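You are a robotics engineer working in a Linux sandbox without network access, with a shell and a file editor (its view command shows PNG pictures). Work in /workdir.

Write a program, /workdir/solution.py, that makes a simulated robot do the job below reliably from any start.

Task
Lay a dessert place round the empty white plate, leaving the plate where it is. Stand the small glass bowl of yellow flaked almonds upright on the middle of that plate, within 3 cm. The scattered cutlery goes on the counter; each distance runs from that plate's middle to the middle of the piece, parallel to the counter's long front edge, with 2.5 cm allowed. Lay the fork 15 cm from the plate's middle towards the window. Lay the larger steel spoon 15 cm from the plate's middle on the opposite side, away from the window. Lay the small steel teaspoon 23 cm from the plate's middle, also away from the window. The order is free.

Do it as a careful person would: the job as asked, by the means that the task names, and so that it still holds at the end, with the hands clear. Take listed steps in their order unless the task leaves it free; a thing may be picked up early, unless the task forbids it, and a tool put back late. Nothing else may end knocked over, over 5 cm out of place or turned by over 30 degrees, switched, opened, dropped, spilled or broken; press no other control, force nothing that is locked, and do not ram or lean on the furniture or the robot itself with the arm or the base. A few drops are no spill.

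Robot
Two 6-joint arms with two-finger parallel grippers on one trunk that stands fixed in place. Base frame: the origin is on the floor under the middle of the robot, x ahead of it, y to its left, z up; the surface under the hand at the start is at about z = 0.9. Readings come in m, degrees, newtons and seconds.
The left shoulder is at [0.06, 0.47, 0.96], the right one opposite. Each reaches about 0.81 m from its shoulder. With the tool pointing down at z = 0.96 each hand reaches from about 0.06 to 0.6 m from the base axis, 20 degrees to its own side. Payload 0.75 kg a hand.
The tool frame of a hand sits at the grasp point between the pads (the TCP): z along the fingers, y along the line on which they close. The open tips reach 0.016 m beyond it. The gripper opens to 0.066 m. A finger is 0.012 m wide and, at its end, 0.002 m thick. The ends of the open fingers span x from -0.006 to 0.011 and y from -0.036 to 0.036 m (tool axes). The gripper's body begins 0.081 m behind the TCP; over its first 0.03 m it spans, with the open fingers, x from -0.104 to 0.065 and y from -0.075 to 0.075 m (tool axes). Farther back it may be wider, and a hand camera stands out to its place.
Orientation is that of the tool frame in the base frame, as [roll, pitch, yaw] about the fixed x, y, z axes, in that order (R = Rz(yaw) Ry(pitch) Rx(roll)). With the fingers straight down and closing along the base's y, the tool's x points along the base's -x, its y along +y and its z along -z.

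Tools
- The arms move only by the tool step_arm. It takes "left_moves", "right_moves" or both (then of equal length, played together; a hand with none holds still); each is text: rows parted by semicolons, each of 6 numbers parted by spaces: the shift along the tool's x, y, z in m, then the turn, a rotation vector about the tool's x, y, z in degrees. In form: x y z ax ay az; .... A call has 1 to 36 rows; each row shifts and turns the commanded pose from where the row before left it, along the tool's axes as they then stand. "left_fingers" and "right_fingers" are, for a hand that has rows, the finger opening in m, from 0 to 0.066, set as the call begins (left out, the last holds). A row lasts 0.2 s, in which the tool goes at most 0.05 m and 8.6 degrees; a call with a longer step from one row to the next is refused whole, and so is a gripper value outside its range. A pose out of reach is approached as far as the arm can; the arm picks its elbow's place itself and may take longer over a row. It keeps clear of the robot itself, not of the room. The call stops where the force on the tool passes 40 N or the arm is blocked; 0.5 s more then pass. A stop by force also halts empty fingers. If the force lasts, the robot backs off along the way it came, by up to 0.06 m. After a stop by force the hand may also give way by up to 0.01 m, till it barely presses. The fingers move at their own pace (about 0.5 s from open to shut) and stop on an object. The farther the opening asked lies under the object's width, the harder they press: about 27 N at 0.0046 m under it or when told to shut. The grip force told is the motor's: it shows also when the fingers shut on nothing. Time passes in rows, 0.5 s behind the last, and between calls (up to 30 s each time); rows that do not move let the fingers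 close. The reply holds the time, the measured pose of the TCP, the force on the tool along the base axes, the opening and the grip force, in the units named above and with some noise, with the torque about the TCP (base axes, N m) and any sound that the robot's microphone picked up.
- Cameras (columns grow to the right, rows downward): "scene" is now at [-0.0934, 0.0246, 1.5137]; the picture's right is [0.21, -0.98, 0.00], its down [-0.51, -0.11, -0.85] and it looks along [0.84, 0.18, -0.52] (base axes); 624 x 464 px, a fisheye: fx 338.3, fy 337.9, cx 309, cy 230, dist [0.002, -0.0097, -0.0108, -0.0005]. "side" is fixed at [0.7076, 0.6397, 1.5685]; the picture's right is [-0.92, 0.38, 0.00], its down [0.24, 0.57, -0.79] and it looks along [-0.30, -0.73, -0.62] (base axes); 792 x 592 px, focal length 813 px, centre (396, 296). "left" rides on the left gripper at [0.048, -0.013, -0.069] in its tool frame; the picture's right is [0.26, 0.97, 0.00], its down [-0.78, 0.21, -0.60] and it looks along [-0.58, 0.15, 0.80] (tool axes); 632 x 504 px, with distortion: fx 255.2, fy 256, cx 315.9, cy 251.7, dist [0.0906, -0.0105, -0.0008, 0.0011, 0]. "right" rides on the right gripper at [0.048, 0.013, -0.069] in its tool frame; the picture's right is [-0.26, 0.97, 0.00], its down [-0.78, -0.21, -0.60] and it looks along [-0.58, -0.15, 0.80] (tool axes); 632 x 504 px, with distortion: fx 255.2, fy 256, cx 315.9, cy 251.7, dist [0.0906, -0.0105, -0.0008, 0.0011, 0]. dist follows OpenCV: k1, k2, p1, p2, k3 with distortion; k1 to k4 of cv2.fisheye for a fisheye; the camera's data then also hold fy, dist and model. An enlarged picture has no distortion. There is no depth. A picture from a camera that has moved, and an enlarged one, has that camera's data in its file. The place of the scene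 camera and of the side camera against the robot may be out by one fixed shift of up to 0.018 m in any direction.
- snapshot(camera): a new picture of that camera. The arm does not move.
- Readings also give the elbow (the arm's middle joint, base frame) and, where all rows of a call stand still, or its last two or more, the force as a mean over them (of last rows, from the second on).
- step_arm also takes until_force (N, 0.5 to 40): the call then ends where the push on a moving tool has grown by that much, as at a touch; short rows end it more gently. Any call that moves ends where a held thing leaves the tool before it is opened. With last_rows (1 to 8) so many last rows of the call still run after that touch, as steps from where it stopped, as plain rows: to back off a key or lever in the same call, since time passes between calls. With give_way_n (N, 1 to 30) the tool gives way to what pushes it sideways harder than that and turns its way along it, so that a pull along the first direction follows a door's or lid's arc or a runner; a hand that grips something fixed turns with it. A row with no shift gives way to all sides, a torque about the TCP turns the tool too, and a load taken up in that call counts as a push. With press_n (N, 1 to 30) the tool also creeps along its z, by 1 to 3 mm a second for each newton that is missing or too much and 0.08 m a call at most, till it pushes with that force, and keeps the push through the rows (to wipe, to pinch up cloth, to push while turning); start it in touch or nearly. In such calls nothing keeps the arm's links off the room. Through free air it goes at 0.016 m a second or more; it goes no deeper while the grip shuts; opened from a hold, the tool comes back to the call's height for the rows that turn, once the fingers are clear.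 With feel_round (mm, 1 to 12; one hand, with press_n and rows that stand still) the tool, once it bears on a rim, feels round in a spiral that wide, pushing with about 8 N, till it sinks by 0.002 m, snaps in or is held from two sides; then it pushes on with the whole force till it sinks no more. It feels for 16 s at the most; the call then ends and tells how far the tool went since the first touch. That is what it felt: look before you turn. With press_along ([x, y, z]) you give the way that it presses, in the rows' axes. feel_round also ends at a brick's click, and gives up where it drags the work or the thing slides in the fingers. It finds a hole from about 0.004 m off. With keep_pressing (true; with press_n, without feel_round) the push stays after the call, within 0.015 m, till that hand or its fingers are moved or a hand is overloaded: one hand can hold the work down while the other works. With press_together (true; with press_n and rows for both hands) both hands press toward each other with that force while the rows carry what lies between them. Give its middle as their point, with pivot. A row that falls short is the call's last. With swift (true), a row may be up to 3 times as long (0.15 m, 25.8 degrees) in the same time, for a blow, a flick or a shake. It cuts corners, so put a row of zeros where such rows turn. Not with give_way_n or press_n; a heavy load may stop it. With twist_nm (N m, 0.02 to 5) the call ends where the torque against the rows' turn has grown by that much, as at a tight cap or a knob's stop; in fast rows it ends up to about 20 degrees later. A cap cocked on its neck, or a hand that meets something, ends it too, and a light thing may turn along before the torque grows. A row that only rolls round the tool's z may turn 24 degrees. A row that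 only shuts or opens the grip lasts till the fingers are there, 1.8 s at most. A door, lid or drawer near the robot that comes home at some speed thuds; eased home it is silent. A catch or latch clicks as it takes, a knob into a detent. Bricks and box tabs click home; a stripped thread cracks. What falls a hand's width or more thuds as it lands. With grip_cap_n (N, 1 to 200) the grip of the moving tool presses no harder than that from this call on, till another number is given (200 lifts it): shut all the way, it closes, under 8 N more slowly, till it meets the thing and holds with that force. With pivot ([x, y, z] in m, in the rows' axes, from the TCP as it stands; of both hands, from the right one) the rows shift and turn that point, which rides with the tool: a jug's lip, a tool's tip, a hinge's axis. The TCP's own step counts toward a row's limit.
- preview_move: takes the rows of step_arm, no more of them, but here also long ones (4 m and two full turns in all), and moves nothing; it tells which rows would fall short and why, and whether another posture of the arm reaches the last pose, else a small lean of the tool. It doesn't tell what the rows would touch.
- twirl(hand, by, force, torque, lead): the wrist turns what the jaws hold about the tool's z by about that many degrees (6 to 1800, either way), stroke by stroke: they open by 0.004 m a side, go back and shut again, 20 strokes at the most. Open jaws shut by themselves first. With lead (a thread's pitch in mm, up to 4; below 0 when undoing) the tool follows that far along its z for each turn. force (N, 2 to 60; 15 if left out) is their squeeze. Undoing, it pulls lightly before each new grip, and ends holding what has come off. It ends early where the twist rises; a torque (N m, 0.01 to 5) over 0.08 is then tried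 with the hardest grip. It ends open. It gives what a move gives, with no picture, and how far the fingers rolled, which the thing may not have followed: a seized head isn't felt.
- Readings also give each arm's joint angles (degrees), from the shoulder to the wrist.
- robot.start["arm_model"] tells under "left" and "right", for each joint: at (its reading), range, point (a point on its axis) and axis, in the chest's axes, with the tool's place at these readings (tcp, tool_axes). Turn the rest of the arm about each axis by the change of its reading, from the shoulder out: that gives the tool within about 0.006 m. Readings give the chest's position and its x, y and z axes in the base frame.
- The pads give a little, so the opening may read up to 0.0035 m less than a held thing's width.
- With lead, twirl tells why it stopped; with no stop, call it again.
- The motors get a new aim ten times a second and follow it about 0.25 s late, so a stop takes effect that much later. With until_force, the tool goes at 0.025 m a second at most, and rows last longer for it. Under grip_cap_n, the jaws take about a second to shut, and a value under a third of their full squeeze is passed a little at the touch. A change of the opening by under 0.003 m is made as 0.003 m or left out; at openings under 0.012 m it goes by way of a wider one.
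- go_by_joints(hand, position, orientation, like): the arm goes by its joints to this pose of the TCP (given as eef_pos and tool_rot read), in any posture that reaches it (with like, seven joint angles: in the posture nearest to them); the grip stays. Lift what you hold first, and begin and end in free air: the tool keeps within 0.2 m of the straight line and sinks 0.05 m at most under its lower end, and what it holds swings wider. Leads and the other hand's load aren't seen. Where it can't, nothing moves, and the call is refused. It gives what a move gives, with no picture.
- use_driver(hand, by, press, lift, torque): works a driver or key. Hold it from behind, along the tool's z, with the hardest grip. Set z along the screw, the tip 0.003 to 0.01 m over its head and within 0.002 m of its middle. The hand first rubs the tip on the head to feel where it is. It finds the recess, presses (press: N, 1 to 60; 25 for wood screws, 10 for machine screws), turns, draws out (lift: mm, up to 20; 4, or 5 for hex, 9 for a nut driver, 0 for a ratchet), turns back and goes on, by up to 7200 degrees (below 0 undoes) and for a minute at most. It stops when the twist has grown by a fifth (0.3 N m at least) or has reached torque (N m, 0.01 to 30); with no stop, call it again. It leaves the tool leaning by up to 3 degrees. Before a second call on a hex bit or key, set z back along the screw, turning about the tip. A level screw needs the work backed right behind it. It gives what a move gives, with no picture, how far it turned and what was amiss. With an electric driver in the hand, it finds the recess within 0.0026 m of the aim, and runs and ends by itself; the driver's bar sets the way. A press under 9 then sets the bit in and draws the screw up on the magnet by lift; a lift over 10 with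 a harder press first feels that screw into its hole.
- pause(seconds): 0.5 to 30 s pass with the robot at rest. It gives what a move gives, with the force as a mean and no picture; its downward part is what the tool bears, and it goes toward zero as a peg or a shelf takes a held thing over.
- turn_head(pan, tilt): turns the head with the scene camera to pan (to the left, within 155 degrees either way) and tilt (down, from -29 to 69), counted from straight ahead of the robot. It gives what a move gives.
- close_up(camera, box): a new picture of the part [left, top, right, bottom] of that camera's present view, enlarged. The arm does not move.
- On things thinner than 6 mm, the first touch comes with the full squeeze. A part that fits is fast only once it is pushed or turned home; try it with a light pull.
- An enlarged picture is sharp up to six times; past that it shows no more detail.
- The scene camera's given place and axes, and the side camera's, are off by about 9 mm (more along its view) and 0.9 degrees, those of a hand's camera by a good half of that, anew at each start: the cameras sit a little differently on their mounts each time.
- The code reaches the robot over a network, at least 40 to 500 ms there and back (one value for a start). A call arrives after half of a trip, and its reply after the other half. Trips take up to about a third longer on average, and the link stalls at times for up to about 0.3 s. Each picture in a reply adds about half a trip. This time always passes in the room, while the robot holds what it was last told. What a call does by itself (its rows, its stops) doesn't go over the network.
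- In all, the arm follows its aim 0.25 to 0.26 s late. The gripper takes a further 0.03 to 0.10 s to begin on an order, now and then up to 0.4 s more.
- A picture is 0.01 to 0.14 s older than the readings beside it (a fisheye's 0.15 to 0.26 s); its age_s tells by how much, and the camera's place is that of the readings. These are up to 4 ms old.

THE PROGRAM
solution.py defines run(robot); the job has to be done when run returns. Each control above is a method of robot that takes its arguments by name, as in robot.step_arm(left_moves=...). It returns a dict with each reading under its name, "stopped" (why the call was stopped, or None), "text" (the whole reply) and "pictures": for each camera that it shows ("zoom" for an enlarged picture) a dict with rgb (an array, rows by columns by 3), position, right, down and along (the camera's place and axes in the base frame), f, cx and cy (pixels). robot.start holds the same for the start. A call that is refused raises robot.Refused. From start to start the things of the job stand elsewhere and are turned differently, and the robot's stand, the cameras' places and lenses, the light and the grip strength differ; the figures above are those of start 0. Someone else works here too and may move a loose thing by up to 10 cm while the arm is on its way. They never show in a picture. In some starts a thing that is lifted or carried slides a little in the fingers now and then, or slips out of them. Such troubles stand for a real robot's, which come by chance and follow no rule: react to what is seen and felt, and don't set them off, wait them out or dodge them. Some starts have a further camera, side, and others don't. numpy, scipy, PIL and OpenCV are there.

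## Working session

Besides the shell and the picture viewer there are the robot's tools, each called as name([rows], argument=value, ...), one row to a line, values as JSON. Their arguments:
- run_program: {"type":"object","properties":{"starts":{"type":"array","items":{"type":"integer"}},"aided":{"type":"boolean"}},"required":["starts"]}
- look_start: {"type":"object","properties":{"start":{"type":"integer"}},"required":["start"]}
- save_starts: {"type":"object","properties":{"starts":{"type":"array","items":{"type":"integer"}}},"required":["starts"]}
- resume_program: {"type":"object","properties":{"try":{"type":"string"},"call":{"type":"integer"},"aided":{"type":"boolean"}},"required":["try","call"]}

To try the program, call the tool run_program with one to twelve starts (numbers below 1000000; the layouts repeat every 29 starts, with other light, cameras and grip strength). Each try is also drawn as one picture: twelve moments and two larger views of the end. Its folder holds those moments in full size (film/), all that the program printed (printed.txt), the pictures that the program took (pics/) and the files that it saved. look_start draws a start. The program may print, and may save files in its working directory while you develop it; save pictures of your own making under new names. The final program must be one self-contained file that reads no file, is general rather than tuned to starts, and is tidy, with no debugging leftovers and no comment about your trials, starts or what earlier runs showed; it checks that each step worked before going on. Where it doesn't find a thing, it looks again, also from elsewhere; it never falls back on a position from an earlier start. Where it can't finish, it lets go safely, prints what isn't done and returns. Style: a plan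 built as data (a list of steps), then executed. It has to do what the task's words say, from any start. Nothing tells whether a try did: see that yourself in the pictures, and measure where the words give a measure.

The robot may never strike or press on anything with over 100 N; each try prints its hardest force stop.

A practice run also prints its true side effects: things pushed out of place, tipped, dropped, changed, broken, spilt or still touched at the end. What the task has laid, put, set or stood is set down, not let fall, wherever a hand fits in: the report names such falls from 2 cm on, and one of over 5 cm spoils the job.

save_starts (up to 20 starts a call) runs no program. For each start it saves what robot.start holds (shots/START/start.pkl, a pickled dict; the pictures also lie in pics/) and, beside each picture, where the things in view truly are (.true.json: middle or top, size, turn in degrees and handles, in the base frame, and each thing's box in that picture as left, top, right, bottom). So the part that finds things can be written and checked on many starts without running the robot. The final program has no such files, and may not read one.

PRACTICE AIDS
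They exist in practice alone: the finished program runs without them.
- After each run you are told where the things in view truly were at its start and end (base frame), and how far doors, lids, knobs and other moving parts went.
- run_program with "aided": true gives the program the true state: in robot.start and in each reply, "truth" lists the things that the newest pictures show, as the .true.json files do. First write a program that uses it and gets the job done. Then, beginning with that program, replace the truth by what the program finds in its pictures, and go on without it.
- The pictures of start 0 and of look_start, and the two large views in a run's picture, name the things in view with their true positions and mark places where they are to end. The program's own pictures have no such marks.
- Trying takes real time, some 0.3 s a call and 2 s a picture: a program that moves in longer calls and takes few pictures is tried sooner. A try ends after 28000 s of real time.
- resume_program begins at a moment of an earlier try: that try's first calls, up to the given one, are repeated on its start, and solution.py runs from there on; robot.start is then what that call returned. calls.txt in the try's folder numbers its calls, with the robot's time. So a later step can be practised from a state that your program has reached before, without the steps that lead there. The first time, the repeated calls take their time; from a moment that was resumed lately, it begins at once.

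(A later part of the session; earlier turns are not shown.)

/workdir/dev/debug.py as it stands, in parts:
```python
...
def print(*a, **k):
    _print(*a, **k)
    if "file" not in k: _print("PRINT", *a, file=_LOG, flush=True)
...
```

```bash
cd /workdir; python3 - <<'E'
import numpy as np
R={124:((.567,.083),(.567,.083),(.571,.085),(.57,.233),(.574,-.067),(.571,-.147)),
125:((.563,.063),(.563,.063),(.566,.058),(.562,.214),(.564,-.081),(.566,-.166)),
127:((.517,-.04),(.517,-.04),(.521,-.039),(.517,.109),(.515,-.19),(.517,-.27)),
128:((.533,.248),(.533,.248),(.527,.245),(.532,.399),(.534,.096),(.537,.019)),
130:((.537,.09),(.537,.09),(.537,.09),(.537,.241),(.539,-.059),(.538,-.139)),
131:((.549,.121),(.549,.121),(.548,.117),(.549,.271),(.553,-.021),(.551,-.107)),
133:((.59,.069),(.59,.069),(.6,.066),(.594,.218),(.593,-.078),(.592,-.158)),
134:((.546,.047),(.546,.047),(.547,.045),(.547,.195),(.551,-.101),(.546,-.182)),
135:((.574,.07),(.574,.07),(.575,.068),(.574,.22),(.578,-.076),(.577,-.156)),
136:((.584,-.058),(.584,-.058),(.591,-.056),(.585,.09),(.587,-.206),(.586,-.286))}
print("start plate bowl fork spoon tea (mm)")
for s,r in R.items():
    r=np.array(r); p=r[1]
    print(s,[round(1000*float(np.linalg.norm(x))) for x in (r[0]-p,r[2]-p,r[3]-p-(0,.15),r[4]-p+(0,.15),r[5]-p+(0,.23))])
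E
cmp solution.py runs/032_start136/solution.py && cmp solution.py runs/031_start109/solution.py && echo "same file as tried"; grep -c "left the tool" runs/03[12]_*/printed.txt | grep -v ":0"; grep -c "not where it was" runs/03[12]_*/printed.txt | grep -v ":0"
```

```text
start plate bowl fork spoon tea (mm)
124 [0, 4, 3, 7, 4]
125 [0, 6, 1, 6, 3]
127 [0, 4, 1, 2, 0]
128 [0, 7, 1, 2, 4]
130 [0, 0, 1, 2, 1]
131 [0, 4, 0, 9, 3]
133 [0, 10, 4, 4, 4]
134 [0, 2, 2, 5, 1]
135 [0, 2, 0, 6, 5]
136 [0, 7, 2, 4, 3]
same file as tried
runs/031_start110/printed.txt:1
runs/031_start119/printed.txt:1
runs/031_start120/printed.txt:4
runs/031_start109/printed.txt:1
runs/031_start117/printed.txt:1
runs/031_start120/printed.txt:1
```

View /workdir/runs/032_start133/film.png

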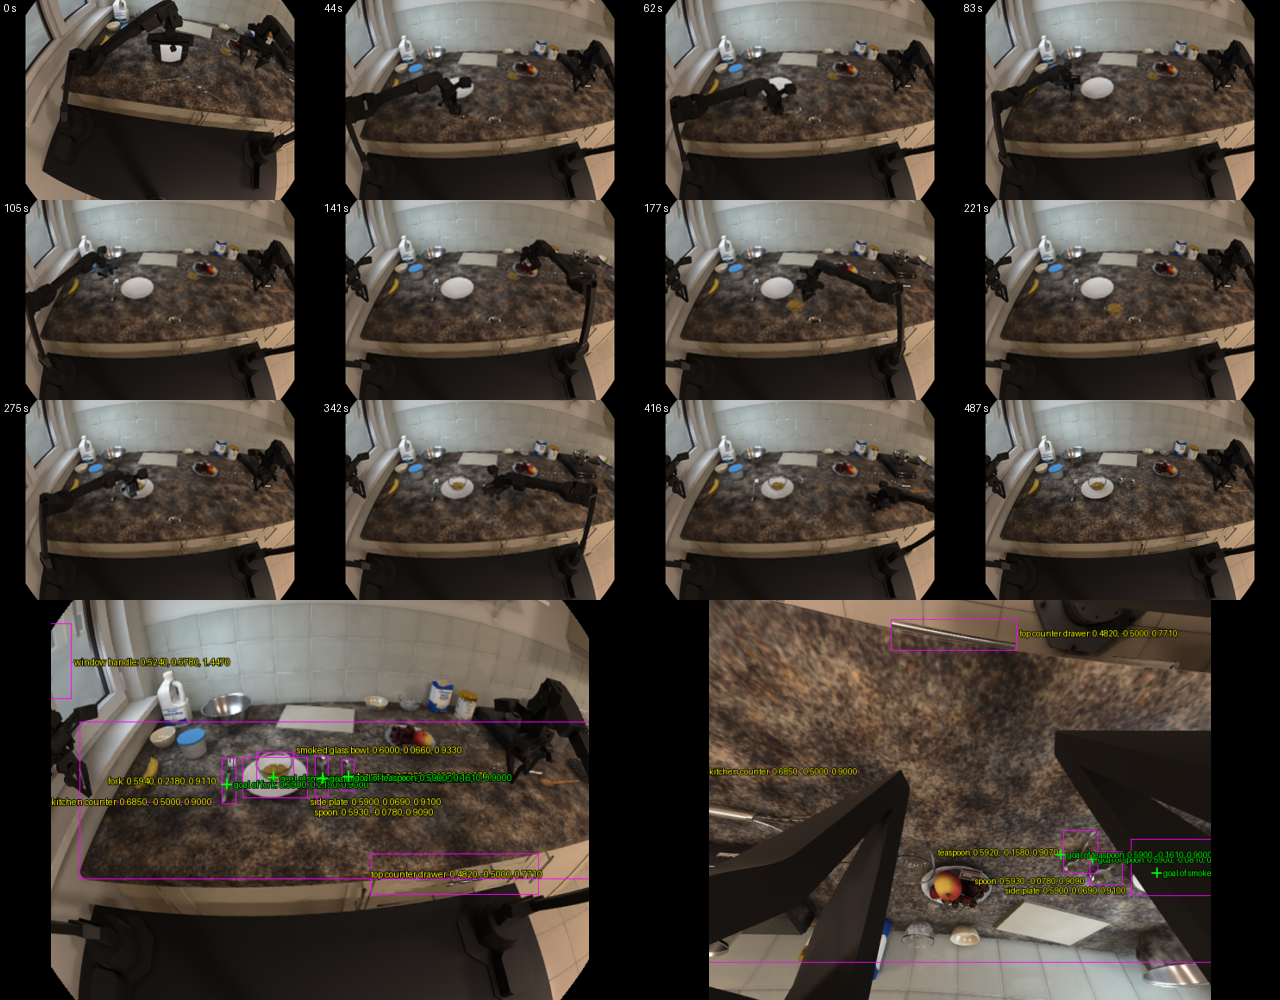

